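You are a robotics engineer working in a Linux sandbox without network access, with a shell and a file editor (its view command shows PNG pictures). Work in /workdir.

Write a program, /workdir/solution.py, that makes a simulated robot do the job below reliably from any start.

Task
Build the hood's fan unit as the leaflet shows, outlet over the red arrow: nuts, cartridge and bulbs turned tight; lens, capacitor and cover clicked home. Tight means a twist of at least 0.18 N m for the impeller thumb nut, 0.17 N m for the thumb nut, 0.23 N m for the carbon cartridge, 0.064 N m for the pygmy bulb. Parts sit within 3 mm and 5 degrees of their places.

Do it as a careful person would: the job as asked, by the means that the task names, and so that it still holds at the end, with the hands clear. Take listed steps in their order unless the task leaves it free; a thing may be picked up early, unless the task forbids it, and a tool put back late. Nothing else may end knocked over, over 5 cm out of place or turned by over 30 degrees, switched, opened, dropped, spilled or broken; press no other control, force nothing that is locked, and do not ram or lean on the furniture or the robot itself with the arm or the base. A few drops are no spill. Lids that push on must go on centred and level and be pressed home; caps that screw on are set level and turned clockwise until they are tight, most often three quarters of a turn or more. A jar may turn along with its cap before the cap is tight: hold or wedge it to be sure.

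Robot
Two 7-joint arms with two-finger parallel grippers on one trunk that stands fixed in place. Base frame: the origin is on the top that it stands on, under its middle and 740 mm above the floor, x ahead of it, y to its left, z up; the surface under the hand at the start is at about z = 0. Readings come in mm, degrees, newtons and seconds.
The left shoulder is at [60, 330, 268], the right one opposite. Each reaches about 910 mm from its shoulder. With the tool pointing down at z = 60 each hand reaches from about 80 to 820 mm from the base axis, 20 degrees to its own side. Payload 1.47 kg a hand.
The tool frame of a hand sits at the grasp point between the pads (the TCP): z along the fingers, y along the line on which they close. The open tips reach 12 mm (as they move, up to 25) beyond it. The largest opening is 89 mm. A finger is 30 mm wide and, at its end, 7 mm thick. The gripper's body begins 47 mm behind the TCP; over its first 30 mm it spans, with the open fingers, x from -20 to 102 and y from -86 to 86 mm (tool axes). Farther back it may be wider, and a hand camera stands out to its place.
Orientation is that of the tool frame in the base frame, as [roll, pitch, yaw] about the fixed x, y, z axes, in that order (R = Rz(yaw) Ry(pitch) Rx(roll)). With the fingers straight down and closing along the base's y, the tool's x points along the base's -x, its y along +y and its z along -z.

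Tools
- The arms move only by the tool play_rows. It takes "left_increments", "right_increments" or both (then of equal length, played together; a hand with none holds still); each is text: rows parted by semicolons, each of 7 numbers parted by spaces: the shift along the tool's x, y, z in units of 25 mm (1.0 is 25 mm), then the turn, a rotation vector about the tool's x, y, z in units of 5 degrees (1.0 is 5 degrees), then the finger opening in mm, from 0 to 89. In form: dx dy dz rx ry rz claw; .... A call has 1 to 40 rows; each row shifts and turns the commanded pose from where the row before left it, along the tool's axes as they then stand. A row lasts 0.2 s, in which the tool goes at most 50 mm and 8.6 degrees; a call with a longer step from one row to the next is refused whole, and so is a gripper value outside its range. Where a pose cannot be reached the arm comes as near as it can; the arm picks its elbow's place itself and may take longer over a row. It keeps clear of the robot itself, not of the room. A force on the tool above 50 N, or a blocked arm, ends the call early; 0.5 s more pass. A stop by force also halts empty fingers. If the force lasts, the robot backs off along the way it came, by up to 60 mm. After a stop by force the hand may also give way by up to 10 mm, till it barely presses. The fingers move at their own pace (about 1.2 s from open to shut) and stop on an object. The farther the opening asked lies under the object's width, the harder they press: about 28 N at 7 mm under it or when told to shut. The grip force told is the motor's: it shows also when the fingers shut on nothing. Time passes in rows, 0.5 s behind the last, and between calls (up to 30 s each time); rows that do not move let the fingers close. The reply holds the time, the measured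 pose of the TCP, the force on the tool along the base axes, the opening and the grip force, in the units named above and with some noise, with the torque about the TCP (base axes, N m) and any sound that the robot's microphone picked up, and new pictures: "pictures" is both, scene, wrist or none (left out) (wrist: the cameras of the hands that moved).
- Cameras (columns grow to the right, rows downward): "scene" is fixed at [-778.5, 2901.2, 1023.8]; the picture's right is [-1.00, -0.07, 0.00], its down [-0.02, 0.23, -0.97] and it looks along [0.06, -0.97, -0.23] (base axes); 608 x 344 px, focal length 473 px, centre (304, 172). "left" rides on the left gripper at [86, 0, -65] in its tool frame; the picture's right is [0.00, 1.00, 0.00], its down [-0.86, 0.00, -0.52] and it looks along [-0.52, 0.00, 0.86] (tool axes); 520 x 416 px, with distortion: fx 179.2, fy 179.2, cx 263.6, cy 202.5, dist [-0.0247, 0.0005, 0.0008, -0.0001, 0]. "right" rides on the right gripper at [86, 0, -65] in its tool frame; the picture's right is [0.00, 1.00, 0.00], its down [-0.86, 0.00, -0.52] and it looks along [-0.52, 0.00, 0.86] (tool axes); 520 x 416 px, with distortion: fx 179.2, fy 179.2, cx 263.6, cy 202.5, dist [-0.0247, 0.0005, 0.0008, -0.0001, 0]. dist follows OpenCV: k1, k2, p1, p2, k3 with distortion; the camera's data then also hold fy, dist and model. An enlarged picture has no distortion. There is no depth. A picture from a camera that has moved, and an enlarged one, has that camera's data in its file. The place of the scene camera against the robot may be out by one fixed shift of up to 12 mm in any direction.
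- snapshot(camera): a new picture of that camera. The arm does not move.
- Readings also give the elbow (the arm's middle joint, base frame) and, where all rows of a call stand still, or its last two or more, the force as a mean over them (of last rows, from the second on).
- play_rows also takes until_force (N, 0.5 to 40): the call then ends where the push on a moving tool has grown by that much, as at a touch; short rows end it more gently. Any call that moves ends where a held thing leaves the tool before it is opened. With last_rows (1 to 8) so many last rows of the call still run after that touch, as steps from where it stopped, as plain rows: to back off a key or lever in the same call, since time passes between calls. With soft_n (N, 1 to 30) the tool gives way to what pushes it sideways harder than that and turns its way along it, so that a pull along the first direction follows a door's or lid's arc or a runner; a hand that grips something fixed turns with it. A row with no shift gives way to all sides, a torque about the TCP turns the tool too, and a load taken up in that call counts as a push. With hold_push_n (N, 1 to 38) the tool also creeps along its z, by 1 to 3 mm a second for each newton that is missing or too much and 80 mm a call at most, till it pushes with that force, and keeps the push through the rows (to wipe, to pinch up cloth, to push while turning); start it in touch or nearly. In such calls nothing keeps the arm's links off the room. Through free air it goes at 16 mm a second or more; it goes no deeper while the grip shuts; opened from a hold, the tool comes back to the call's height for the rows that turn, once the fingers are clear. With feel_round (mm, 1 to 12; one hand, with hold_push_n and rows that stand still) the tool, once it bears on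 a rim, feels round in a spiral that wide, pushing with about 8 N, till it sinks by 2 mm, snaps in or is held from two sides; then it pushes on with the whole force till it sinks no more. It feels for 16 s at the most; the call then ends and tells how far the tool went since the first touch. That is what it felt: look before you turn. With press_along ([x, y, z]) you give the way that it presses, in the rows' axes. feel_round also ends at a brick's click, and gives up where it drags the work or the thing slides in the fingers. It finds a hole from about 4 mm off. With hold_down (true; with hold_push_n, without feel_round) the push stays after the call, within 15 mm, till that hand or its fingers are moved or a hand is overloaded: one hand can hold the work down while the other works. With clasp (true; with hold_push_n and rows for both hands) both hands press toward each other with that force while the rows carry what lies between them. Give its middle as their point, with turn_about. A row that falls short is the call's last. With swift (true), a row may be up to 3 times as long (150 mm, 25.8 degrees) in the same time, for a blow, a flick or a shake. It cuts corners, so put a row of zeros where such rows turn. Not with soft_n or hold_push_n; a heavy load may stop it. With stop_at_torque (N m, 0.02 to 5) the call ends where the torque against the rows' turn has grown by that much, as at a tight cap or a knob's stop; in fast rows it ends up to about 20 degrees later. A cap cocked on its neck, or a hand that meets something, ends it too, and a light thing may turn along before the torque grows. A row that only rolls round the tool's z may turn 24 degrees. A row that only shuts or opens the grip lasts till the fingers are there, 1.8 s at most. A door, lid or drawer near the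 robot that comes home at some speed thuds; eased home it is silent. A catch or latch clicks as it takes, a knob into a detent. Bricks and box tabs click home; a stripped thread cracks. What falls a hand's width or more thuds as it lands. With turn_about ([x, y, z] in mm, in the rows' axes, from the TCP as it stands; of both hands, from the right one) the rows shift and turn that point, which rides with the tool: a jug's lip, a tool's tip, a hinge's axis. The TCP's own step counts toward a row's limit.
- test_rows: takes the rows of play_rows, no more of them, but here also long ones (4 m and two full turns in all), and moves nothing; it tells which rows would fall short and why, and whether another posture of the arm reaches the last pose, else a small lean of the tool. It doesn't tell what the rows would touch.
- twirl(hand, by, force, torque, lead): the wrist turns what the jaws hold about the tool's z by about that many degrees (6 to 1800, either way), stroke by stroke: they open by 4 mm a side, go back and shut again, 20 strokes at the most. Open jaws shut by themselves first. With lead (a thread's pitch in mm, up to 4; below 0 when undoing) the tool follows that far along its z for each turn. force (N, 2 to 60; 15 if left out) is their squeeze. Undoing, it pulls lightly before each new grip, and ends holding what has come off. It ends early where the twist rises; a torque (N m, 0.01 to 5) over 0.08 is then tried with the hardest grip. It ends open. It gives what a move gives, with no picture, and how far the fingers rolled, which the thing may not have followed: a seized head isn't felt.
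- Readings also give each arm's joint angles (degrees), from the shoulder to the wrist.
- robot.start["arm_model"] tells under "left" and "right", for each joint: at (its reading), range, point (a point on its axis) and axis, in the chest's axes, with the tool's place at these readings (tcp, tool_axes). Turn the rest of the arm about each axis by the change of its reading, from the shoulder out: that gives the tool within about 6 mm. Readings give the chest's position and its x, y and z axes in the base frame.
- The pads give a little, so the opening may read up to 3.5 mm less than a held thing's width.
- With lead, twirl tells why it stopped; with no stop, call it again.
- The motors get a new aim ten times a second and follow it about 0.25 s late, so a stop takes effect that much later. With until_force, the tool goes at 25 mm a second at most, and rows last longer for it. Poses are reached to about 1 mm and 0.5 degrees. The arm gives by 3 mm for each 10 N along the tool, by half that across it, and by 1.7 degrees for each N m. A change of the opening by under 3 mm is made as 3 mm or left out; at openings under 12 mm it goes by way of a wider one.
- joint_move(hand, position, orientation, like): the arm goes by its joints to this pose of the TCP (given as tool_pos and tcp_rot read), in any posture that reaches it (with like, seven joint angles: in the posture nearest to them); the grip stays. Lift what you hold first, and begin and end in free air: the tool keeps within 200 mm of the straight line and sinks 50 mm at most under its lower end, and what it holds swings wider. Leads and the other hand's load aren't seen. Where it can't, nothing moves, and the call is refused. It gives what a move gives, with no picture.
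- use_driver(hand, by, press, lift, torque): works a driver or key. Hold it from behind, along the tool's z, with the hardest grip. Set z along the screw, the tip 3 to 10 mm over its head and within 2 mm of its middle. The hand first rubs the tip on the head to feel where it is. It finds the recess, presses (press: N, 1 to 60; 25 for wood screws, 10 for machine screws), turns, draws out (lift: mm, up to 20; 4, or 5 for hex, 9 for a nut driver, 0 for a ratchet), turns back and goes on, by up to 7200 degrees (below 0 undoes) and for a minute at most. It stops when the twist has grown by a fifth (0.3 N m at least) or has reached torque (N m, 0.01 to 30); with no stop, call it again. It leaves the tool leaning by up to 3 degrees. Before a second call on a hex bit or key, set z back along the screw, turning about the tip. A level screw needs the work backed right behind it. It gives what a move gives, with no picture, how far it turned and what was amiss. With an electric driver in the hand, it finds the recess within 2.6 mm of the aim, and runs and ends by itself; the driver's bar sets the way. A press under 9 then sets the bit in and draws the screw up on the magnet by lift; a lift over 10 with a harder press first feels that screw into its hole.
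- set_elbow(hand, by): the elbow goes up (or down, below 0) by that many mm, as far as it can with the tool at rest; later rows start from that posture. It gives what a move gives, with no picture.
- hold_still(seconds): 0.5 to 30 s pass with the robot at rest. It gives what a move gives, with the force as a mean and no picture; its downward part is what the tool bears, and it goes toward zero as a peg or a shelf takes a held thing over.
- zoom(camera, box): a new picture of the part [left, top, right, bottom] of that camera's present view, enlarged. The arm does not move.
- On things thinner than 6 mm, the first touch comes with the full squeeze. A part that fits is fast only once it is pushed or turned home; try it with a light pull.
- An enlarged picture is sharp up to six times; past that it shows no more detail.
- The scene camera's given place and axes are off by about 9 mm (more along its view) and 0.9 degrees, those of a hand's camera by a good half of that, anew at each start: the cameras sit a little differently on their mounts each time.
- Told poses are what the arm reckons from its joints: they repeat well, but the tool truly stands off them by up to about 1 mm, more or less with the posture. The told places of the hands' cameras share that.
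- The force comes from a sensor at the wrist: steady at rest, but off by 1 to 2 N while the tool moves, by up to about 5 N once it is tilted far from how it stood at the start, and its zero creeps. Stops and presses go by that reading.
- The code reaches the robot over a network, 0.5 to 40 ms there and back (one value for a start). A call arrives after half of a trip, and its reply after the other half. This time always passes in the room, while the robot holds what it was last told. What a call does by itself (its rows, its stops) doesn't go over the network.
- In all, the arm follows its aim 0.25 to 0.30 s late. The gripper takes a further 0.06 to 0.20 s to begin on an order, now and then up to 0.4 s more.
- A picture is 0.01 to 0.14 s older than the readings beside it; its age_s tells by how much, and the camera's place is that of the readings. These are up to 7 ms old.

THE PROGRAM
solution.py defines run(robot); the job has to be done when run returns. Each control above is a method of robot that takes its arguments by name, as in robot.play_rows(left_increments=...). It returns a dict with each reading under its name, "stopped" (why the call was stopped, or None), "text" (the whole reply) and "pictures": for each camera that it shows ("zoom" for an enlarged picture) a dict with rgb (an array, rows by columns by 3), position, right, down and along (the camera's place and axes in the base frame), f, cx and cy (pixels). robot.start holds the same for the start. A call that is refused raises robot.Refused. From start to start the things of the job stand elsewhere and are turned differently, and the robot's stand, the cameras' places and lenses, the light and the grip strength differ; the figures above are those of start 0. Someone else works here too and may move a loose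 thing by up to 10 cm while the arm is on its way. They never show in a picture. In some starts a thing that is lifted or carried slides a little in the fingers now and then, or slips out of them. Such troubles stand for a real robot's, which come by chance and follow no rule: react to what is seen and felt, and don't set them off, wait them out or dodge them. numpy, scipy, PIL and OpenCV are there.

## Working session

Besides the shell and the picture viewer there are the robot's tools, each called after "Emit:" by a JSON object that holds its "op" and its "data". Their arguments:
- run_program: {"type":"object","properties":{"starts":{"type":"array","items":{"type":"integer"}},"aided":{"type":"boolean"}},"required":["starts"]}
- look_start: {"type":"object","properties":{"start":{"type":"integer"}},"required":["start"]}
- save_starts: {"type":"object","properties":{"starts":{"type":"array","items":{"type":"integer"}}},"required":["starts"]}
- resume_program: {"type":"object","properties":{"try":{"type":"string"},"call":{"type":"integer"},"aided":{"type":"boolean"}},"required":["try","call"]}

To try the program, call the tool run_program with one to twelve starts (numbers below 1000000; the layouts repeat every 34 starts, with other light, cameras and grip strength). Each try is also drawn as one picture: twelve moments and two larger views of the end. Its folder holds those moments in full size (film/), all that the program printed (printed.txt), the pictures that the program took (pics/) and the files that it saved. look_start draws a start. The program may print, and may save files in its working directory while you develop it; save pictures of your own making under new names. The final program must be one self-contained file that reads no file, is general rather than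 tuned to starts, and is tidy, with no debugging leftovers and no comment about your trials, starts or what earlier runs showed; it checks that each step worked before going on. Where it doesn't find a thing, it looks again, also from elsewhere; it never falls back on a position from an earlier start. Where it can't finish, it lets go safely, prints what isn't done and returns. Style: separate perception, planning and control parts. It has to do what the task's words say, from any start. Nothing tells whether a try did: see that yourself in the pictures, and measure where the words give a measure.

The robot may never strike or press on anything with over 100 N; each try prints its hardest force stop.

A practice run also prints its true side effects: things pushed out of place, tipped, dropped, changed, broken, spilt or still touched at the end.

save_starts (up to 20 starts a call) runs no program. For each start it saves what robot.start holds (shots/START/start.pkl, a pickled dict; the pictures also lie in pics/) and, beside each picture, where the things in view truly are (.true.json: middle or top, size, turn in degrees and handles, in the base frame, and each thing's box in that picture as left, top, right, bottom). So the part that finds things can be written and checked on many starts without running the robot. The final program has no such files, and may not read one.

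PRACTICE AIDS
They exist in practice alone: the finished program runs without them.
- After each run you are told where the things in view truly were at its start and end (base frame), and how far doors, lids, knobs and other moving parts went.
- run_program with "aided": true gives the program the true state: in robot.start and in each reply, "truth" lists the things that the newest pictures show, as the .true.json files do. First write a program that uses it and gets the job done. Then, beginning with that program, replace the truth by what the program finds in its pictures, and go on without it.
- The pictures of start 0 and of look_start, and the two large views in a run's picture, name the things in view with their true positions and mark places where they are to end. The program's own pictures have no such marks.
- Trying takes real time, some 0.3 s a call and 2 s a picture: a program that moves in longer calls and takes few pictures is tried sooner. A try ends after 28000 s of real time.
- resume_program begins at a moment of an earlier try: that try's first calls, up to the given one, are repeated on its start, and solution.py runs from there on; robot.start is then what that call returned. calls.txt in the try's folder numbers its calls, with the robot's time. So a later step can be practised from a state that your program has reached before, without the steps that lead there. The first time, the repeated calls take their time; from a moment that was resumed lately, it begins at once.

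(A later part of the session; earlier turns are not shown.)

Emit:
{"op": "run_program", "data": {"starts": [68,100,91,78,71,73,75,69]}}

```text
start 68: the program ran to its end; ended at 388 s after 273 calls; force stops 0; side effects: none; picture: runs/031_start68/film.png
truly, at the start (base frame, mm): fan plate middle [321.0, 269.0, 60.0], turned 1.0 degrees; rubber grommet middle [245.0, 531.0, 5.0], turned 72.0 degrees; rubber grommet middle [222.0, 667.0, 5.0], turned -94.0 degrees; rubber grommet middle [376.0, 815.0, 5.0], turned -57.0 degrees; fan motor middle [322.0, 507.0, 30.0], turned 9.0 degrees; impeller middle [127.0, 575.0, 18.0], turned -86.0 degrees; fan housing middle [524.0, 665.0, 45.0], turned -110.0 degrees; fan guard middle [304.0, 10.0, 11.0], turned -90.0 degrees; impeller thumb nut middle [258.0, 585.0, 14.0], turned -91.0 degrees; thumb nut middle [272.0, -199.0, 9.0], turned 161.0 degrees; carbon cartridge middle [467.0, 43.0, 20.0], turned -88.0 degrees; pygmy bulb middle [538.0, 344.0, 33.0], turned -100.0 degrees; pygmy bulb middle [427.0, 454.0, 13.0], turned 0.0 degrees; lamp lens middle [483.0, -139.0, 25.0], turned -114.0 degrees; capacitor middle [629.0, 2.0, 12.0], turned 85.0 degrees; terminal cover middle [527.0, 212.0, 11.0], turned 155.0 degrees
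truly, at the end (base frame, mm): fan plate middle [321.0, 269.0, 60.0], turned 1.0 degrees; rubber grommet middle [291.0, 346.0, 17.0], turned -82.0 degrees; rubber grommet middle [222.0, 667.0, 5.0], turned -94.0 degrees; rubber grommet middle [376.0, 815.0, 5.0], turned -57.0 degrees; fan motor middle [322.0, 507.0, 30.0], turned 9.0 degrees; impeller middle [127.0, 575.0, 18.0], turned -86.0 degrees; fan housing middle [524.0, 665.0, 45.0], turned -110.0 degrees; fan guard middle [304.0, 10.0, 11.0], turned -90.0 degrees; impeller thumb nut middle [258.0, 585.0, 14.0], turned -91.0 degrees; carbon cartridge middle [467.0, 43.0, 20.0], turned -88.0 degrees; pygmy bulb middle [427.0, 454.0, 13.0], turned 0.0 degrees; lamp lens middle [483.0, -139.0, 25.0], turned -114.0 degrees; capacitor middle [629.0, 2.0, 12.0], turned 85.0 degrees; terminal cover middle [527.0, 212.0, 11.0], turned 155.0 degrees
fused: it found no way there; nothing moved
[198 256] no glide True
[205 262] confirm motor [1.55 1.15] 0.902 377 0.109
[205 262] confirm grommet [ 1.09 -0.43] 0.5 40 0.01
[205 262] confirm bulb [ 0.95 -0.37] 0.898 108 0.085
[205 262] sighted []
[205 262] sighted []
[205 262] sighted []
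[205 262] == grommet 1 right 0 0.392 0.014 True
[206 270] no glide True
[207 270] REFUSED joint_move was refused: it found no way there; nothing moved
[212 279] confirm grommet [-0.65  0.32] 0.226 53 0.01
grommet 1: the grommet isn't where it was
[216 283] REFUSED joint_move was refused: it found no way there; nothing moved
[218 290] no glide True
[225 295] confirm motor [-0.26 -1.77] 0.868 386 0.095
[225 295] confirm grommet [-1.28 -0.81] 0.645 31 0.055
[225 295] confirm bulb [-0.41 -3.03] 0.898 127 0.038
[225 295] sighted []
[225 295] sighted []
[225 295] sighted []
[225 295] == grommet 1 right 0 0.114 0.014 True
[226 303] no glide True
[227 303] REFUSED joint_move was refused: it found no way there; nothing moved
[232 311] confirm grommet [ 3.45 -4.45] 0.132 53 0.0
grommet 1: the grommet isn't where it was
[234 313] REFUSED joint_move was refused: it found no way there; nothing moved
[236 319] no glide True
[243 325] confirm motor [ 0.42 -0.  ] 0.903 380 0.109
[243 325] confirm grommet [3.26 1.87] 0.415 41 0.043
[243 325] confirm bulb [0.5  1.68] 0.898 108 0.085
[243 325] sighted []
[243 325] sighted []
[243 325] sighted []
[243 325] == grommet 1 right 1 0.78 0.014 True
[244 334] no glide True
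[245 334] REFUSED joint_move was refused: it found no way there; nothing moved
[250 342] confirm grommet [-2.    2.65] 0.105 57 0.0
grommet 1: the grommet isn't where it was
[254 346] REFUSED joint_move was refused: it found no way there; nothing moved
[256 352] no glide True
[263 358] confirm motor [ 0.78 -0.14] 0.916 380 0.109
[263 358] confirm grommet [-1.82  1.08] 0.483 58 0.022
[263 358] confirm bulb [0.87 0.88] 0.982 113 0.092
[263 358] sighted []
[263 358] sighted []
[263 358] sighted []
[263 358] == grommet 1 right 0 0.887 0.014 True
[264 366] no glide True
[268 379] confirm grommet [ 0.43 -0.69] 0.125 56 0.029
grommet 1: the grommet isn't where it was
Giving up: the grommet 1 couldn't be fitted
[271 381] REFUSED joint_move was refused: it found no way there; nothing moved
Not done: grommet 1, grommet 2, grommet 3, motor, impeller, impeller nut, housing, guard, thumb nut 1, thumb nut 2, cartridge, bulb 1, bulb 2, cover, capacitor, lens
[273 388] END real 543 cpu 70 mem 326

start 100: the program ran to its end; ended at 1484 s after 994 calls; force stops 0; side effects: none; picture: runs/031_start100/film.png
truly, at the start (base frame, mm): fan plate middle [280.0, -232.0, 60.0], turned -1.0 degrees; rubber grommet middle [232.0, 291.0, 5.0], turned -180.0 degrees; rubber grommet middle [541.0, -11.0, 5.0], turned 67.0 degrees; rubber grommet middle [470.0, -105.0, 5.0], turned 148.0 degrees; fan motor middle [333.0, -20.0, 30.0], turned -123.0 degrees; impeller middle [257.0, 154.0, 18.0], turned -73.0 degrees; fan housing middle [534.0, 192.0, 45.0], turned 21.0 degrees; fan guard middle [504.0, -624.0, 11.0], turned 10.0 degrees; impeller thumb nut middle [302.0, 311.0, 14.0], turned -172.0 degrees; thumb nut middle [280.0, -467.0, 9.0], turned -149.0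 degrees; thumb nut middle [333.0, -521.0, 9.0], turned 111.0 degrees; carbon cartridge middle [482.0, -443.0, 20.0], turned -85.0 degrees; pygmy bulb middle [499.0, -320.0, 13.0], turned -6.0 degrees; pygmy bulb middle [447.0, 3.0, 13.0], turned -8.0 degrees; lamp lens middle [86.0, -503.0, 25.0], turned -62.0 degrees; capacitor middle [202.0, -407.0, 12.0], turned 175.0 degrees
truly, at the end (base frame, mm): fan plate middle [280.0, -232.0, 60.0], turned 0.0 degrees; rubber grommet middle [267.0, -222.0, 17.0], turned -12.0 degrees; rubber grommet middle [203.0, -221.0, 17.0], turned -169.0 degrees; rubber grommet middle [235.0, -167.0, 17.0], turned 48.0 degrees; fan motor middle [243.0, -208.0, 51.0], turned -122.0 degrees; impeller middle [234.0, -203.0, 78.0], turned -175.0 degrees; fan housing middle [236.0, -197.0, 57.0], turned 0.0 degrees; fan guard middle [236.0, -204.0, 113.0], turned 0.0 degrees; impeller thumb nut middle [235.0, -203.0, 82.0], turned 41.0 degrees; thumb nut middle [146.0, -203.0, 115.0], turned -89.0 degrees; carbon cartridge middle [236.0, -204.0, 126.0], turned 90.0 degrees; pygmy bulb middle [392.0, -239.0, 51.0], turned -151.0 degrees; pygmy bulb middle [392.0, -169.0, 51.0], turned -76.0 degrees; lamp lens middle [86.0, -503.0, 25.0], turned -62.0 degrees; capacitor middle [202.0, -407.0, 12.0], turned 175.0 degrees; terminal cover middle [367.0, 41.0, 11.0], turned 91.0 degrees
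last pose from here; it does with the too
[911 1340] no glide False
cover: the right arm found no way down
[914 1345] in hand [ 0.03  0.12 -0.1 ] [-0.13  1.31 -0.05] 0.831 124
[916 1348] set down 0.879
[921 1359] no glide True
[928 1364] confirm bulb holder [ 1.99 -1.08] 1.0 39 None
[928 1364] confirm cover [-2.01 -0.99] 0.98 203 0.008
[928 1364] sighted []
[928 1364] sighted []
[928 1364] sighted []
[928 1364] == cover right 18 4.126 48.703 True
[929 1377] no glide True
[933 1385] confirm cover [2.28 1.08] 0.993 153 0.008
[935 1386] confirm cover [-0.19 -0.3 ] 0.961 155 0.0
[937 1389] gripped [ 0.6  -0.12  0.2 ] 53.8 53.1 25.5 [ 0.7  3.2 -0.3]
[938 1389] confirm cover [ 0.41 -0.33] 0.935 124 0.026
[940 1391] test_rows (row 20: the arm would meet the robot's body; short by 32.0 mm and 0.0 degrees; no clear posture reaches the last pose from here; it does with the too
[940 1391] no glide False
[943 1393] REFUSED joint_move was refused: it found no way there; nothing moved
[945 1397] REFUSED joint_move was refused: it found no way there; nothing moved
[947 1400] REFUSED joint_move was refused: it found no way there; nothing moved
cover: the right arm found no way
[950 1410] in hand [ 0.99 -0.08 -0.57] [ 0.16 -0.69  0.01] 0.992 124
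[952 1413] set down 1.241
[957 1422] no glide True
[964 1429] confirm bulb holder [-0.09  0.31] 0.953 379 0.103
[964 1429] confirm cover [-0.51 -0.23] 0.99 199 0.008
[964 1429] sighted []
[964 1429] sighted []
[964 1429] sighted []
[964 1429] == cover right 18 4.126 55.703 True
[965 1442] no glide True
[966 1442] REFUSED joint_move was refused: it found no way there; nothing moved
[971 1451] confirm cover [1.06 0.9 ] 0.974 153 0.0
[975 1455] confirm cover [ 0.14 -1.1 ] 0.974 155 0.008
[977 1458] gripped [0.21 0.36 0.5 ] 53.8 53.1 25.0 [ 0.7  3.4 -0.1]
[978 1458] confirm cover [-0.12  0.09] 0.976 124 0.009
[980 1460] test_rows (row 20: the arm would meet the robot's body; short by 30.0 mm and 0.0 degrees; no clear posture reaches the last pose from here; it does with the too
[980 1460] no glide False
[984 1466] test_rows (row 10: the arm would meet the robot's body; short by 32.0 mm and 0.0 degrees; no clear posture reaches the last pose from here; it does with the too
[984 1466] no glide False
cover: the right arm found no way down
Giving up: the cover couldn't be fitted
[987 1471] in hand [0.23 0.   0.1 ] [0.04 1.48 0.03] 0.887 124
[989 1474] set down 0.944
Not done: cover, capacitor, lens
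[994 1484] END real 2523 cpu 164 mem 322

start 91: the program ran to its end; ended at 1327 s after 856 calls; force stops 0; side effects: none; picture: runs/031_start91/film.png
truly, at the start (base frame, mm): fan plate middle [293.0, 244.0, 60.0], turned -87.0 degrees; rubber grommet middle [344.0, 505.0, 5.0], turned 29.0 degrees; rubber grommet middle [219.0, 482.0, 5.0], turned 168.0 degrees; fan motor middle [76.0, 450.0, 30.0], turned 166.0 degrees; impeller middle [200.0, 659.0, 18.0], turned 96.0 degrees; fan housing middle [488.0, 550.0, 45.0], turned 107.0 degrees; fan guard middle [167.0, -38.0, 11.0], turned -175.0 degrees; impeller thumb nut middle [320.0, 701.0, 14.0], turned -112.0 degrees; thumb nut middle [536.0, -152.0, 9.0], turned -46.0 degrees; thumb nut middle [339.0, 7.0, 9.0], turned -174.0 degrees; carbon cartridge middle [429.0, -34.0, 20.0], turned -90.0 degrees; pygmy bulb middle [471.0, 384.0, 33.0], turned -94.0 degrees; pygmy bulb middle [472.0, 256.0, 13.0], turned -21.0 degrees; lamp lens middle [419.0, -145.0, 38.0], turned -90.0 degrees; capacitor middle [472.0, 128.0, 12.0], turned 100.0 degrees; terminal cover middle [466.0, 199.0, 11.0], turned -95.0 degrees
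truly, at the end (base frame, mm): fan plate middle [293.0, 244.0, 60.0], turned -87.0 degrees; rubber grommet middle [355.0, 292.0, 17.0], turned -2.0 degrees; rubber grommet middle [299.0, 320.0, 17.0], turned 72.0 degrees; impeller middle [318.0, 290.0, 78.0], turned -89.0 degrees; fan housing middle [326.0, 291.0, 57.0], turned -87.0 degrees; fan guard middle [319.0, 289.0, 113.0], turned -87.0 degrees; impeller thumb nut middle [318.0, 290.0, 82.0], turned 71.0 degrees; thumb nut middle [323.0, 201.0, 115.0], turned 52.0 degrees; thumb nut middle [313.0, 379.0, 115.0], turned 116.0 degrees; carbon cartridge middle [319.0, 289.0, 126.0], turned -177.0 degrees; pygmy bulb middle [362.0, 135.0, 51.0], turned -12.0 degrees; pygmy bulb middle [292.0, 131.0, 51.0], turned 133.0 degrees; lamp lens middle [419.0, -145.0, 38.0], turned -90.0 degrees; capacitor middle [472.0, 128.0, 12.0], turned 100.0 degrees; terminal cover middle [198.0, 328.0, 24.0], turned 92.0 degrees
t the other arm; short by 32.0 mm and 0.0 degrees; another posture of the arm reaches the last pose)
[811 1263] no glide False
cover: the right arm found no way down
[818 1267] confirm cover [-1.19 -1.  ] 1.0 192 0.045
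[818 1267] sighted []
[818 1267] sighted []
[818 1267] sighted []
[818 1267] == cover left 7 15.336 15.115 True
[819 1277] no glide True
[821 1280] test_rows (row 9: the arm would meet the robot's body; short by 14.0 mm and 0.0 degrees; no clear posture reaches the last pose from here; it does with the tool
[821 1280] no glide False
cover: the left arm found no way down
[828 1286] confirm cover [2.04 0.5 ] 0.91 189 0.122
[828 1286] sighted []
[828 1286] sighted []
[828 1286] sighted []
[828 1286] == cover left 6 20.137 20.19 True
[829 1286] test_rows (row 18: the arm would meet the robot's body; short by 12.0 mm and 0.0 degrees; no clear posture reaches the last pose from here; it does with the too
[829 1286] no glide False
[833 1295] test_rows (row 9: the arm would meet the robot's body; short by 9.0 mm and 0.0 degrees; no clear posture reaches the last pose from here; it does with the tool 
[833 1295] no glide False
cover: the left arm found no way down
[840 1303] confirm cover [-0.45  0.9 ] 1.0 190 0.09
[840 1303] sighted []
[840 1303] sighted []
[840 1303] sighted []
[840 1303] == cover left 7 21.578 22.115 True
[841 1303] test_rows (row 13: the arm would meet the robot's body; short by 15.0 mm and 0.0 degrees; no clear posture reaches the last pose from here; it does with the too
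[841 1303] no glide False
[843 1310] test_rows (row 8: the arm would meet the robot's body; short by 17.0 mm and 0.0 degrees; no clear posture reaches the last pose from here; it does with the tool
[843 1310] no glide False
cover: the left arm found no way down
[850 1315] confirm cover [ 0.64 -0.61] 0.885 192 0.13
[850 1315] sighted []
[850 1315] sighted []
[850 1315] sighted []
[850 1315] == cover left 6 27.081 27.19 True
[851 1315] test_rows (row 18: the arm would meet the robot's body; short by 13.0 mm and 0.0 degrees; no clear posture reaches the last pose from here; it does with the too
[851 1315] no glide False
[855 1324] test_rows (row 9: the arm would meet the robot's body; short by 11.0 mm and 0.0 degrees; no clear posture reaches the last pose from here; it does with the tool
[855 1324] no glide False
cover: the left arm found no way down
Giving up: the cover couldn't be fitted
Not done: cover, capacitor, lens
[856 1327] END real 2182 cpu 168 mem 331

start 78: the program ran to its end; ended at 1495 s after 958 calls; force stops 0; side effects: none; picture: runs/031_start78/film.png
truly, at the start (base frame, mm): fan plate middle [301.0, 19.0, 60.0], turned -95.0 degrees; rubber grommet middle [247.0, 335.0, 5.0], turned 12.0 degrees; rubber grommet middle [103.0, 424.0, 5.0], turned -173.0 degrees; rubber grommet middle [171.0, 296.0, 5.0], turned 31.0 degrees; fan motor middle [347.0, 257.0, 30.0], turned -68.0 degrees; impeller middle [321.0, 471.0, 18.0], turned -100.0 degrees; fan housing middle [573.0, 380.0, 45.0], turned -118.0 degrees; fan guard middle [302.0, -296.0, 11.0], turned -98.0 degrees; impeller thumb nut middle [79.0, 206.0, 14.0], turned -47.0 degrees; thumb nut middle [116.0, -207.0, 9.0], turned -94.0 degrees; thumb nut middle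 [256.0, -470.0, 9.0], turned -116.0 degrees; carbon cartridge middle [482.0, -252.0, 20.0], turned -94.0 degrees; pygmy bulb middle [492.0, 191.0, 13.0], turned 97.0 degrees; pygmy bulb middle [560.0, 46.0, 13.0], turned -72.0 degrees; lamp lens middle [604.0, -400.0, 25.0], turned -62.0 degrees; capacitor middle [466.0, -355.0, 12.0], turned 0.0 degrees
truly, at the end (base frame, mm): fan plate middle [301.0, 19.0, 60.0], turned -95.0 degrees; rubber grommet middle [369.0, 58.0, 17.0], turned -132.0 degrees; rubber grommet middle [312.0, 31.0, 17.0], turned 150.0 degrees; rubber grommet middle [318.0, 95.0, 17.0], turned -63.0 degrees; fan motor middle [327.0, 54.0, 51.0], turned 144.0 degrees; impeller middle [333.0, 62.0, 78.0], turned 95.0 degrees; fan housing middle [340.0, 60.0, 57.0], turned -95.0 degrees; fan guard middle [333.0, 61.0, 113.0], turned 85.0 degrees; impeller thumb nut middle [333.0, 61.0, 82.0], turned -79.0 degrees; thumb nut middle [341.0, 150.0, 115.0], turned -109.0 degrees; thumb nut middle [325.0, -27.0, 115.0], turned 150.0 degrees; carbon cartridge middle [333.0, 61.0, 126.0], turned 175.0 degrees; pygmy bulb middle [354.0, -98.0, 51.0], turned 58.0 degrees; pygmy bulb middle [284.0, -92.0, 51.0], turned 138.0 degrees; lamp lens middle [319.0, -95.0, 50.0], turned 85.0 degrees; capacitor middle [209.0, -3.0, 38.0], turned 135.0 degrees
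[-0.6 -0.2 -0.3]
[865 1328] confirm capacitor [-0.15 -0.51] 0.855 83 0.062
[869 1332] in hand [-0.6  -0.13 -0.84] [ 0.17  1.12 -0.11] 0.941 85
[871 1335] set down 1.048
[873 1338] == capacitor right 3 1.167 1.192 True
[876 1346] confirm capacitor [-1.89  0.62] 0.702 131 0.009
[879 1348] confirm capacitor [0.55 0.48] 0.684 136 0.009
[883 1354] gripped [-0.09  0.02  0.41] 24.8 24.8 27.5 [-1.2 -0.2  0.1]
[884 1354] confirm capacitor [ 0.23 -1.05] 0.87 92 0.056
[888 1365] in hand [-0.9   0.02  1.1 ] [-0.1  -1.25  0.03] 0.67 94
[889 1365] plate [ 0.88  0.38 -0.06] [-0.   -0.   -0.73] 0.809 1041
[892 1370] pushed 4 False [-0.31  0.82 13.63] [-1.1 -0.4  0.3]
[893 1371] pushed 8 False [-0.31  0.82 13.63] [-1.2 -0.5  0.6]
[894 1376] STOPPED stopped in row 3 (right hand): it sank and bears again, or is held from two sides; the commanded pose is now the measured one
[895 1377] pushed 8 True [0.39 0.02 0.83] [-1.8 -0.7  1.5]
[902 1390] HEARD ['heard: snap']
[902 1390] pressed 30 [ 0.44 -0.13  0.11] [-1.   0.3  1.1] True
[905 1393] measured 0.98 101
[905 1393] fitted capacitor True True [-0.6   0.41 -0.38]
[905 1393] #### SAVED before lens real 2379 cpu 151 mem 327
[908 1399] confirm lens [-0.56 -3.23] 0.702 676 0.007
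[908 1399] ends lens [np.float32(0.370471), np.float32(0.51251936)] -0.401
[911 1404] confirm lens [1.53 0.35] 0.858 676 0.0
[911 1404] ends lens [np.float32(0.43857145), np.float32(0.44607687)] -1.401
[911 1404] == lens right 12 1.655 1.029 False
[914 1424] confirm lens [-1.18  0.92] 0.618 658 0.007
[917 1427] confirm lens [-0.13 -0.06] 0.564 676 0.0
[919 1432] gripped [-0.1  -0.1   0.28] 76.0 76 27.1 [-1.8 -0.5  2.4]
[920 1432] confirm lens [ 0.87 -0.06] 0.561 635 0.0
[924 1438] in hand [ 0.1  -0.33 -0.54] [-0.45  0.09 -0.55] 0.633 611
[926 1440] set down 0.742
[928 1443] == lens right 23 3.045 3.09 True
[931 1448] confirm lens [-1.26 -0.86] 0.657 357 0.0
[933 1449] confirm lens [0.56 0.06] 0.558 430 0.0
[935 1453] gripped [-0.44 -0.3   0.68] 50.0 50 23.0 [-1.4 -0.5  0.1]
[936 1453] confirm lens [ 0.29 -0.57] 0.474 408 0.0
[940 1460] in hand [-0.36  0.79 -0.54] [0.27 0.07 0.52] 0.881 410
[941 1460] plate [-1.39 -0.49  0.32] [-0.   -0.   -0.09] 0.815 1782
[944 1470] pushed 4 False [0.4  0.67 0.68] [-1.2  0.8  1.9]
[952 1485] HEARD ['heard: snap']
[952 1485] pressed 30 [ 1.27 -0.38 -1.77] [-1.3  0.2 -0.1] True
[955 1488] measured 0.854 434
[955 1488] fitted lens True True [ 0.08  0.19 -1.52]
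The fan unit is built.
[958 1495] END real 2523 cpu 174 mem 327

start 71: the program ran to its end; ended at 927 s after 970 calls; force stops 0; side effects: none; picture: runs/031_start71/film.png
truly, at the start (base frame, mm): fan plate middle [344.0, 290.0, 60.0], turned -90.0 degrees; rubber grommet middle [360.0, 803.0, 5.0], turned -62.0 degrees; rubber grommet middle [296.0, 499.0, 5.0], turned -144.0 degrees; rubber grommet middle [287.0, 768.0, 5.0], turned -133.0 degrees; fan motor middle [39.0, 461.0, 30.0], turned 103.0 degrees; impeller middle [115.0, 688.0, 18.0], turned -175.0 degrees; fan housing middle [542.0, 702.0, 45.0], turned -6.0 degrees; fan guard middle [252.0, -22.0, 11.0], turned -155.0 degrees; impeller thumb nut middle [370.0, 484.0, 14.0], turned 132.0 degrees; thumb nut middle [181.0, -199.0, 9.0], turned -79.0 degrees; thumb nut middle [412.0, -94.0, 9.0], turned -117.0 degrees; carbon cartridge middle [461.0, 59.0, 20.0], turned -87.0 degrees; pygmy bulb middle [309.0, 596.0, 13.0], turned 115.0 degrees; pygmy bulb middle [519.0, 412.0, 33.0], turned -82.0 degrees; lamp lens middle [591.0, -84.0, 25.0], turned 85.0 degrees; capacitor middle [503.0, 181.0, 12.0], turned 15.0 degrees
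truly, at the end (base frame, mm): fan plate middle [344.0, 290.0, 60.0], turned -90.0 degrees; rubber grommet middle [354.0, 366.0, 17.0], turned 38.0 degrees; rubber grommet middle [408.0, 335.0, 17.0], turned -179.0 degrees; rubber grommet middle [390.0, 381.0, 21.0], turned -158.0 degrees; fan motor middle [39.0, 461.0, 30.0], turned 103.0 degrees; impeller middle [115.0, 688.0, 18.0], turned -175.0 degrees; fan housing middle [542.0, 702.0, 45.0], turned -6.0 degrees; fan guard middle [252.0, -22.0, 11.0], turned -155.0 degrees; impeller thumb nut middle [370.0, 484.0, 14.0], turned 132.0 degrees; thumb nut middle [181.0, -199.0, 9.0], turned -79.0 degrees; thumb nut middle [412.0, -94.0, 9.0], turned -117.0 degrees; carbon cartridge middle [461.0, 59.0, 20.0], turned -87.0 degrees; pygmy bulb middle [309.0, 596.0, 13.0], turned 115.0 degrees; pygmy bulb middle [519.0, 412.0, 33.0], turned -82.0 degrees; lamp lens middle [591.0, -84.0, 25.0], turned 85.0 degrees; capacitor middle [503.0, 181.0, 12.0], turned 15.0 degrees
 cover [0.42 0.42] 0.818 517 0.01
[896 854] confirm capacitor [1.31 0.17] 0.861 245 0.005
[896 854] confirm bulb holder [0.93 0.29] 0.776 585 0.072
[896 854] confirm bulb [0.05 0.11] 0.841 107 0.021
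[896 854] confirm impeller nut [0.19 0.2 ] 0.885 279 0.151
[896 854] sighted []
[896 854] sighted []
[896 854] sighted []
[935 883] confirm impeller [0.47 1.27] 0.754 725 0.021
[935 883] confirm housing [0.46 1.76] 0.71 2113 0.225
[935 883] confirm cartridge [-0.91  1.67] 0.594 1029 0.023
[935 883] confirm leaflet [0.85 0.04] 0.631 374 None
[935 883] confirm guard [1.05 0.73] 0.647 1079 0.0
[935 883] confirm cover [-0.11 -0.72] 0.634 568 0.038
[935 883] confirm lens [1.79 3.11] 0.744 1514 0.065
[935 883] confirm burner crown [1.01 0.32] 0.746 465 0.344
[935 883] confirm motor [-2.66  0.73] 0.793 773 0.088
[935 883] confirm capacitor [-2.84  0.15] 0.598 366 0.007
[935 883] confirm bulb holder [ 1.58 -0.99] 0.687 789 0.124
[935 883] confirm thumb nut [-1.37  0.51] 0.761 314 0.233
[935 883] confirm thumb nut [-0.51  0.66] 0.676 330 0.14
[935 883] confirm bulb [ 3.22 -0.28] 0.733 150 0.014
[935 883] confirm impeller nut [ 3.9  -1.35] 0.687 300 0.116
[935 883] confirm bulb [3.49 1.19] 0.697 284 0.109
[935 883] sighted []
[935 883] sighted []
[935 883] sighted []
[969 918] confirm impeller [-0.46 -1.3 ] 0.832 577 0.033
[969 918] confirm housing [-0.6  -1.66] 0.849 1195 0.145
[969 918] confirm cartridge [ 0.92 -1.97] 0.687 905 0.03
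[969 918] confirm leaflet [0.19 0.2 ] 0.663 540 0.0
[969 918] confirm guard [-0.87 -0.9 ] 0.721 1014 0.0
[969 918] confirm cover [-3.05 -1.6 ] 0.537 618 0.073
[969 918] confirm lens [-1.57 -3.25] 0.822 1630 0.055
[969 918] confirm burner crown [-0.7  -1.06] 0.797 413 0.228
[969 918] confirm motor [ 2.82 -0.66] 0.805 656 0.094
[969 918] confirm capacitor [ 1.31 -2.74] 0.749 374 0.023
[969 918] confirm bulb holder [-0.35 -1.32] 0.631 838 0.117
[969 918] confirm thumb nut [ 1.49 -0.67] 0.696 313 0.189
[969 918] confirm thumb nut [ 0.91 -0.94] 0.841 220 0.118
[969 918] confirm bulb [-0.45 -1.16] 0.451 193 0.036
[969 918] confirm impeller nut [ 0.72 -0.87] 0.828 192 0.173
[969 918] confirm bulb [-3.14 -0.74] 0.723 231 0.154
[969 918] sighted []
[969 918] sighted []
[969 918] sighted []
grommet 3: the grommet wasn't found
Giving up: the grommet 3 couldn't be fitted
Not done: grommet 3, motor, impeller, impeller nut, housing, guard, thumb nut 1, thumb nut 2, cartridge, bulb 1, bulb 2, cover, capacitor, lens
[970 927] END real 1326 cpu 147 mem 319

start 73: the program ran to its end; ended at 1351 s after 1186 calls; force stops 0; side effects: none; picture: runs/031_start73/film.png
truly, at the start (base frame, mm): fan plate middle [328.0, -5.0, 60.0], turned -93.0 degrees; rubber grommet middle [163.0, -115.0, 5.0], turned -120.0 degrees; rubber grommet middle [112.0, 90.0, 5.0], turned 89.0 degrees; rubber grommet middle [217.0, 209.0, 5.0], turned -172.0 degrees; fan motor middle [323.0, 215.0, 30.0], turned -90.0 degrees; impeller middle [253.0, 376.0, 18.0], turned -77.0 degrees; fan housing middle [512.0, 418.0, 45.0], turned 7.0 degrees; fan guard middle [287.0, -313.0, 11.0], turned -99.0 degrees; impeller thumb nut middle [137.0, 154.0, 14.0], turned 7.0 degrees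; thumb nut middle [151.0, -446.0, 9.0], turned 66.0 degrees; thumb nut middle [441.0, -509.0, 9.0], turned -5.0 degrees; carbon cartridge middle [479.0, -274.0, 20.0], turned -167.0 degrees; pygmy bulb middle [508.0, 266.0, 13.0], turned -137.0 degrees; pygmy bulb middle [516.0, 108.0, 33.0], turned -89.0 degrees; lamp lens middle [502.0, -392.0, 38.0], turned -92.0 degrees; capacitor middle [521.0, -107.0, 12.0], turned 49.0 degrees
truly, at the end (base frame, mm): fan plate middle [361.0, -5.0, 60.0], turned -82.0 degrees; rubber grommet middle [369.0, 9.0, 17.0], turned 47.0 degrees; rubber grommet middle [419.0, 48.0, 17.0], turned 53.0 degrees; fan motor middle [379.0, 34.0, 51.0], turned 157.0 degrees; impeller middle [383.0, 43.0, 78.0], turned 158.0 degrees; fan housing middle [389.0, 43.0, 57.0], turned -82.0 degrees; fan guard middle [383.0, 43.0, 113.0], turned -82.0 degrees; impeller thumb nut middle [382.0, 43.0, 82.0], turned 40.0 degrees; thumb nut middle [370.0, 131.0, 115.0], turned 105.0 degrees; thumb nut middle [395.0, -45.0, 115.0], turned 126.0 degrees; carbon cartridge middle [383.0, 43.0, 128.0], turned 92.0 degrees; pygmy bulb middle [508.0, 266.0, 13.0], turned -137.0 degrees; pygmy bulb middle [516.0, 108.0, 33.0], turned -89.0 degrees; lamp lens middle [502.0, -392.0, 38.0], turned -92.0 degrees; capacitor middle [534.0, -113.0, 13.0], turned -42.0 degrees; terminal cover middle [540.0, 36.0, 11.0], turned -92.0 degrees
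61  0.86] 0.77 152 0.186
[1092 1263] confirm lens [ 0.02 -0.45] 0.854 1194 0.003
[1092 1263] confirm bulb holder [ 0.5  -0.53] 0.865 953 0.1
[1092 1263] confirm bulb [ 0.38 -0.36] 0.93 128 0.004
[1092 1263] confirm bulb [ 0.14 -0.39] 0.85 326 0.056
[1092 1263] sighted []
[1092 1263] sighted []
[1092 1263] sighted []
cartridge: the cartridge wasn't found
[1094 1273] no glide True
[1101 1280] confirm capacitor [-0.73  0.96] 0.94 134 0.0
[1101 1280] confirm cover [0.29 1.19] 0.823 220 0.023
[1101 1280] confirm bulb holder [-0.79  1.36] 0.639 216 0.036
[1101 1280] confirm bulb [-0.49  1.75] 0.938 81 0.007
[1101 1280] sighted []
[1101 1280] sighted []
[1101 1280] sighted []
[1107 1284] confirm capacitor [0.29 0.22] 0.935 199 0.0
[1107 1284] confirm cover [0.29 0.  ] 0.718 376 0.018
[1107 1284] confirm bulb holder [0.04 0.08] 0.581 267 0.039
[1107 1284] confirm bulb [0.06 0.13] 0.946 93 0.006
[1107 1284] sighted []
[1107 1284] sighted []
[1107 1284] sighted []
[1113 1287] confirm capacitor [ 0.59 -0.35] 0.934 212 0.0
[1113 1287] confirm cover [0.56 0.03] 0.756 435 0.013
[1113 1287] confirm bulb holder [1.38 0.22] 0.767 442 0.045
[1113 1287] confirm bulb [0.46 0.09] 0.955 110 0.004
[1113 1287] sighted []
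[1113 1287] sighted []
[1113 1287] sighted []
[1151 1313] confirm leaflet [0.1  1.82] 0.694 373 None
[1151 1313] confirm capacitor [-1.05 -0.18] 0.766 333 0.0
[1151 1313] confirm cover [-0.95 -1.57] 0.869 656 0.008
[1151 1313] confirm burner crown [ 0.19 -0.53] 0.743 280 0.287
[1151 1313] confirm lens [-0.03  0.39] 0.771 1509 0.006
[1151 1313] confirm bulb holder [-1.13 -1.35] 0.713 930 0.045
[1151 1313] confirm bulb [-0.37 -1.79] 0.882 161 0.009
[1151 1313] confirm bulb [-0.24  0.3 ] 0.771 323 0.059
[1151 1313] sighted []
[1151 1313] sighted []
[1151 1313] sighted []
[1185 1344] confirm leaflet [0.11 0.67] 0.678 512 0.0
[1185 1344] confirm capacitor [ 1.16 -0.27] 0.838 388 0.009
[1185 1344] confirm cover [-0.08  0.8 ] 0.799 618 0.003
[1185 1344] confirm burner crown [0.26 0.21] 0.807 161 0.225
[1185 1344] confirm lens [ 0.03 -0.31] 0.854 1183 0.003
[1185 1344] confirm bulb holder [0.64 0.1 ] 0.833 958 0.105
[1185 1344] confirm bulb [0.59 0.5 ] 0.789 128 0.007
[1185 1344] confirm bulb [ 0.64 -0.43] 0.741 324 0.056
[1185 1344] sighted []
[1185 1344] sighted []
[1185 1344] sighted []
cartridge: the cartridge wasn't found
Giving up: the cartridge couldn't be fitted
Not done: cartridge, bulb 1, bulb 2, cover, capacitor, lens
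[1186 1351] END real 2097 cpu 169 mem 325

start 75: the program ran to its end; ended at 1192 s after 785 calls; force stops 0; side effects: none; picture: runs/031_start75/film.png
truly, at the start (base frame, mm): fan plate middle [339.0, -117.0, 60.0], turned -89.0 degrees; rubber grommet middle [265.0, 105.0, 5.0], turned -71.0 degrees; rubber grommet middle [348.0, 193.0, 5.0], turned -121.0 degrees; rubber grommet middle [263.0, 153.0, 5.0], turned -160.0 degrees; fan motor middle [112.0, 151.0, 30.0], turned -13.0 degrees; impeller middle [234.0, 332.0, 18.0], turned -84.0 degrees; fan housing middle [464.0, 155.0, 45.0], turned -91.0 degrees; fan guard middle [259.0, -392.0, 11.0], turned -176.0 degrees; impeller thumb nut middle [441.0, 384.0, 14.0], turned 29.0 degrees; thumb nut middle [230.0, -550.0, 9.0], turned -117.0 degrees; carbon cartridge middle [483.0, -353.0, 20.0], turned -91.0 degrees; pygmy bulb middle [533.0, 12.0, 33.0], turned -98.0 degrees; pygmy bulb middle [525.0, -43.0, 33.0], turned -98.0 degrees; lamp lens middle [483.0, -496.0, 25.0], turned 65.0 degrees; capacitor middle [527.0, -230.0, 12.0], turned -78.0 degrees; terminal cover middle [527.0, -127.0, 11.0], turned 115.0 degrees
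truly, at the end (base frame, mm): fan plate middle [339.0, -118.0, 60.0], turned -89.0 degrees; rubber grommet middle [403.0, -72.0, 17.0], turned -130.0 degrees; rubber grommet middle [349.0, -104.0, 17.0], turned 85.0 degrees; rubber grommet middle [347.0, -42.0, 17.0], turned 138.0 degrees; fan motor middle [376.0, -72.0, 51.0], turned -91.0 degrees; impeller middle [367.0, -72.0, 78.0], turned -33.0 degrees; fan housing middle [373.0, -73.0, 57.0], turned -89.0 degrees; fan guard middle [366.0, -73.0, 113.0], turned 91.0 degrees; impeller thumb nut middle [366.0, -72.0, 82.0], turned 107.0 degrees; thumb nut middle [367.0, -161.0, 115.0], turned -11.0 degrees; carbon cartridge middle [366.0, -73.0, 126.0], turned 180.0 degrees; pygmy bulb middle [403.0, -229.0, 51.0], turned -73.0 degrees; pygmy bulb middle [333.0, -230.0, 51.0], turned -104.0 degrees; lamp lens middle [368.0, -229.0, 50.0], turned -89.0 degrees; capacitor middle [249.0, -149.0, 38.0], turned 135.0 degrees; terminal cover middle [248.0, -29.0, 23.0], turned 90.0 degrees
 pressed 30 [ 0.67 -0.37 -0.57] [0.4 1.3 0.2] True
[689 1014] measured 0.984 183
[689 1014] fitted cover True True [0.   0.31 1.19]
[689 1014] #### SAVED before capacitor real 1752 cpu 100 mem 331
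[692 1020] confirm capacitor [-0.23 -3.21] 0.842 146 0.0
[692 1020] ends capacitor [np.float32(0.8423312), np.float32(1.3335927)] -0.808
[692 1020] == capacitor right 6 1.156 1.77 True
[695 1031] no glide True
[699 1037] confirm capacitor [-0.24  2.73] 0.793 145 0.07
[701 1039] confirm capacitor [-0.84  1.23] 0.854 144 0.026
[704 1043] gripped [-0.01  0.   -0.79] 24.9 24.8 23.3 [ 0.2 -0.1 -0.3]
[705 1043] confirm capacitor [-0.26  1.1 ] 0.71 62 0.02
[709 1050] in hand [ 0.86 -0.07 -0.68] [ 0.22 -1.65  0.12] 0.701 67
[710 1050] plate [-1.1   0.04 -1.63] [0.   0.   0.11] 0.874 1338
[712 1054] pushed 4 False [-0.43  0.65  5.93] [ 0.5 -1.2 -1.3]
[713 1055] pushed 8 False [-0.03  0.55 -0.57] [ 1.  -1.2  0.2]
[722 1071] HEARD ['heard: snap']
[722 1071] pressed 30 [ 0.15 -0.05  0.88] [ 0.  -0.2 -0.2] True
[725 1074] measured 0.97 100
[725 1074] fitted capacitor True True [0.19 0.4  0.51]
[725 1074] #### SAVED before lens real 1804 cpu 106 mem 331
[728 1078] confirm lens [-0.5  -0.94] 0.882 676 0.0
[728 1078] ends lens [np.float32(0.467834), np.float32(0.4277377)] 1.0
[728 1078] == lens right 13 1.002 1.408 False
[731 1102] confirm lens [ 0.29 -0.43] 0.886 676 0.0
[735 1106] confirm lens [-0.21  0.79] 0.67 613 0.007
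[737 1110] gripped [0.2  0.44 0.28] 75.9 76 23.6 [0.6 0.9 0.4]
[738 1110] confirm lens [-0.15  1.09] 0.599 465 0.0
[742 1119] in hand [ 1.4  -0.34 -0.98] [-0.18  0.11 -0.76] 0.671 465
[744 1122] set down -0.19
[746 1125] == lens left 10 3.085 3.175 True
[749 1133] no glide True
[753 1138] confirm lens [-2.53 -2.45] 0.645 438 0.0
[755 1140] confirm lens [1.34 0.52] 0.633 495 0.007
[758 1145] gripped [-0.16  0.49  0.24] 50.4 50 24.4 [0.2 1.4 1.1]
[759 1145] confirm lens [0.59 0.02] 0.62 600 0.008
[763 1153] in hand [ 0.14 -0.61 -1.38] [-0.32 -0.47 -0.77] 0.639 599
[764 1153] plate [ 0.08 -0.35  1.32] [-0.  -0.  -0.4] 0.766 2333
[768 1163] pushed 4 False [0.24 0.49 8.76] [0.4 1.9 0.6]
[769 1165] pushed 8 False [-0.36 -1.11  1.26] [-0.6  2.5  5.3]
[777 1182] HEARD ['heard: snap']
[777 1182] pressed 30 [ 1.27 -0.32 -0.78] [0.5 2.7 1.6] True
[780 1185] measured 1.063 336
[780 1185] fitted lens True True [ 0.75  0.32 -2.62]
[783 1186] REFUSED joint_move was refused: it found no way there; nothing moved
The fan unit is built.
[785 1192] END real 1956 cpu 132 mem 331

start 69: the program ran to its end; ended at 517 s after 392 calls; force stops 0; side effects: none; picture: runs/031_start69/film.png
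truly, at the start (base frame, mm): fan plate middle [337.0, -220.0, 60.0], turned -91.0 degrees; rubber grommet middle [285.0, 229.0, 5.0], turned 49.0 degrees; rubber grommet middle [191.0, -14.0, 5.0], turned 149.0 degrees; rubber grommet middle [274.0, 281.0, 5.0], turned -23.0 degrees; fan motor middle [328.0, -7.0, 30.0], turned -89.0 degrees; impeller middle [287.0, 136.0, 18.0], turned -83.0 degrees; fan housing middle [474.0, 75.0, 45.0], turned -90.0 degrees; fan guard middle [302.0, -493.0, 11.0], turned -91.0 degrees; thumb nut middle [300.0, -684.0, 9.0], turned -148.0 degrees; carbon cartridge middle [474.0, -468.0, 20.0], turned -163.0 degrees; pygmy bulb middle [525.0, -196.0, 13.0], turned 13.0 degrees; pygmy bulb middle [606.0, 30.0, 13.0], turned 12.0 degrees; lamp lens middle [657.0, -587.0, 25.0], turned -142.0 degrees; capacitor middle [516.0, -349.0, 12.0], turned 64.0 degrees; terminal cover middle [527.0, -274.0, 11.0], turned -105.0 degrees; bulb holder middle [521.0, -120.0, 10.0], turned -90.0 degrees
truly, at the end (base frame, mm): fan plate middle [337.0, -220.0, 60.0], turned -91.0 degrees; rubber grommet middle [330.0, -157.0, 17.0], turned -18.0 degrees; rubber grommet middle [402.0, -176.0, 17.0], turned 38.0 degrees; rubber grommet middle [349.0, -143.0, 31.0], turned 80.0 degrees; fan motor middle [328.0, -7.0, 30.0], turned -89.0 degrees; impeller middle [212.0, 132.0, 18.0], turned -81.0 degrees; fan housing middle [474.0, 75.0, 45.0], turned -90.0 degrees; fan guard middle [302.0, -493.0, 11.0], turned -91.0 degrees; thumb nut middle [300.0, -684.0, 9.0], turned -148.0 degrees; carbon cartridge middle [474.0, -468.0, 20.0], turned -163.0 degrees; pygmy bulb middle [525.0, -196.0, 13.0], turned 13.0 degrees; pygmy bulb middle [606.0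, 30.0, 13.0], turned 12.0 degrees; lamp lens middle [657.0, -587.0, 25.0], turned -142.0 degrees; capacitor middle [516.0, -349.0, 12.0], turned 64.0 degrees; terminal cover middle [527.0, -274.0, 11.0], turned -105.0 degrees
4 428] confirm thumb nut [ 0.05 -0.13] 0.977 220 0.077
[324 428] confirm thumb nut [0.24 0.06] 0.936 94 0.25
[324 428] confirm bulb [-0.12 -0.01] 0.867 270 0.094
[324 428] confirm grommet [0.33 0.08] 0.839 242 0.117
[324 428] confirm bulb [-0.59  0.58] 0.904 303 0.042
[324 428] confirm impeller nut [-0.3  -0.09] 0.712 226 0.093
[324 428] sighted [('impeller', 0.55, 211.0, 134.0)]
[324 428] sighted [('burner crown', 0.25, 254.0, -789.0)]
[324 428] sighted []
[358 460] confirm cartridge [-0.23 -0.84] 0.96 646 0.003
[358 460] confirm housing [-0.4   0.12] 0.878 2687 0.255
[358 460] confirm guard [-0.21 -0.47] 0.937 666 0.017
[358 460] confirm leaflet [2.7  2.03] 0.65 474 0.016
[358 460] confirm bulb holder [ 0.08 -0.26] 0.911 1077 0.06
[358 460] confirm cover [-0.51 -0.68] 0.871 573 0.005
[358 460] confirm lens [-0.87 -0.78] 1.062 766 0.013
[358 460] confirm capacitor [-0.34 -0.7 ] 0.975 276 0.0
[358 460] confirm motor [-0.94 -0.95] 0.82 1093 0.044
[358 460] confirm thumb nut [-0.93 -0.08] 1.0 110 0.103
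[358 460] confirm thumb nut [-0.32 -0.75] 1.0 110 0.132
[358 460] confirm bulb [-0.27  0.6 ] 0.917 362 0.074
[358 460] confirm grommet [-0.71  0.68] 0.759 257 0.172
[358 460] confirm bulb [-0.24 -0.55] 0.858 330 0.059
[358 460] confirm impeller nut [-0.67 -1.09] 0.771 362 0.081
[358 460] confirm impeller [-0.25  0.69] 0.718 797 0.048
[358 460] sighted []
[358 460] sighted [('burner crown', 0.25, 258.0, -790.0)]
[358 460] sighted []
[358 460] == grommet 2 right 0 0.003 0.184 True
[359 473] no glide True
[360 473] REFUSED joint_move was refused: it found no way there; nothing moved
[365 481] confirm grommet [-0.16 -2.16] 1.0 84 0.0
[367 483] confirm grommet [-0.15 -0.71] 0.976 84 0.045
[369 486] gripped [0.38 1.16 0.6 ] 16.8 17.8 7.2 [0.2 0.3 0.2]
[370 486] confirm grommet [-0.28  0.91] 0.792 53 0.063
[374 492] in hand [-0.49 -0.06 -0.22] [ 0.02 -1.    0.01] 0.827 52
[375 492] plate [-1.31 -1.25  0.85] [ 0.   -0.    0.58] 0.953 1246
[377 494] pushed 4 False [ 0.62  0.22 18.37] [0.1 0.1 0.2]
[378 496] pushed 8 False [ 0.72  0.22 12.37] [ 3.7  0.1 -2.1]
[386 508] pressed 8 [-0.13 -0.01 12.67] [-0.7  0.1  0.8] True
[389 511] measured 0.441 68
[389 511] fitted grommet 2 True True [ 0.24 -0.2   4.4 ]
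grommet 2: the grommet isn't home
Giving up: the grommet 2 couldn't be fitted
Not done: grommet 2, grommet 3, motor, impeller, impeller nut, housing, guard, thumb nut 1, thumb nut 2, cartridge, bulb 1, bulb 2, cover, capacitor, lens
[392 517] END real 753 cpu 87 mem 327
```

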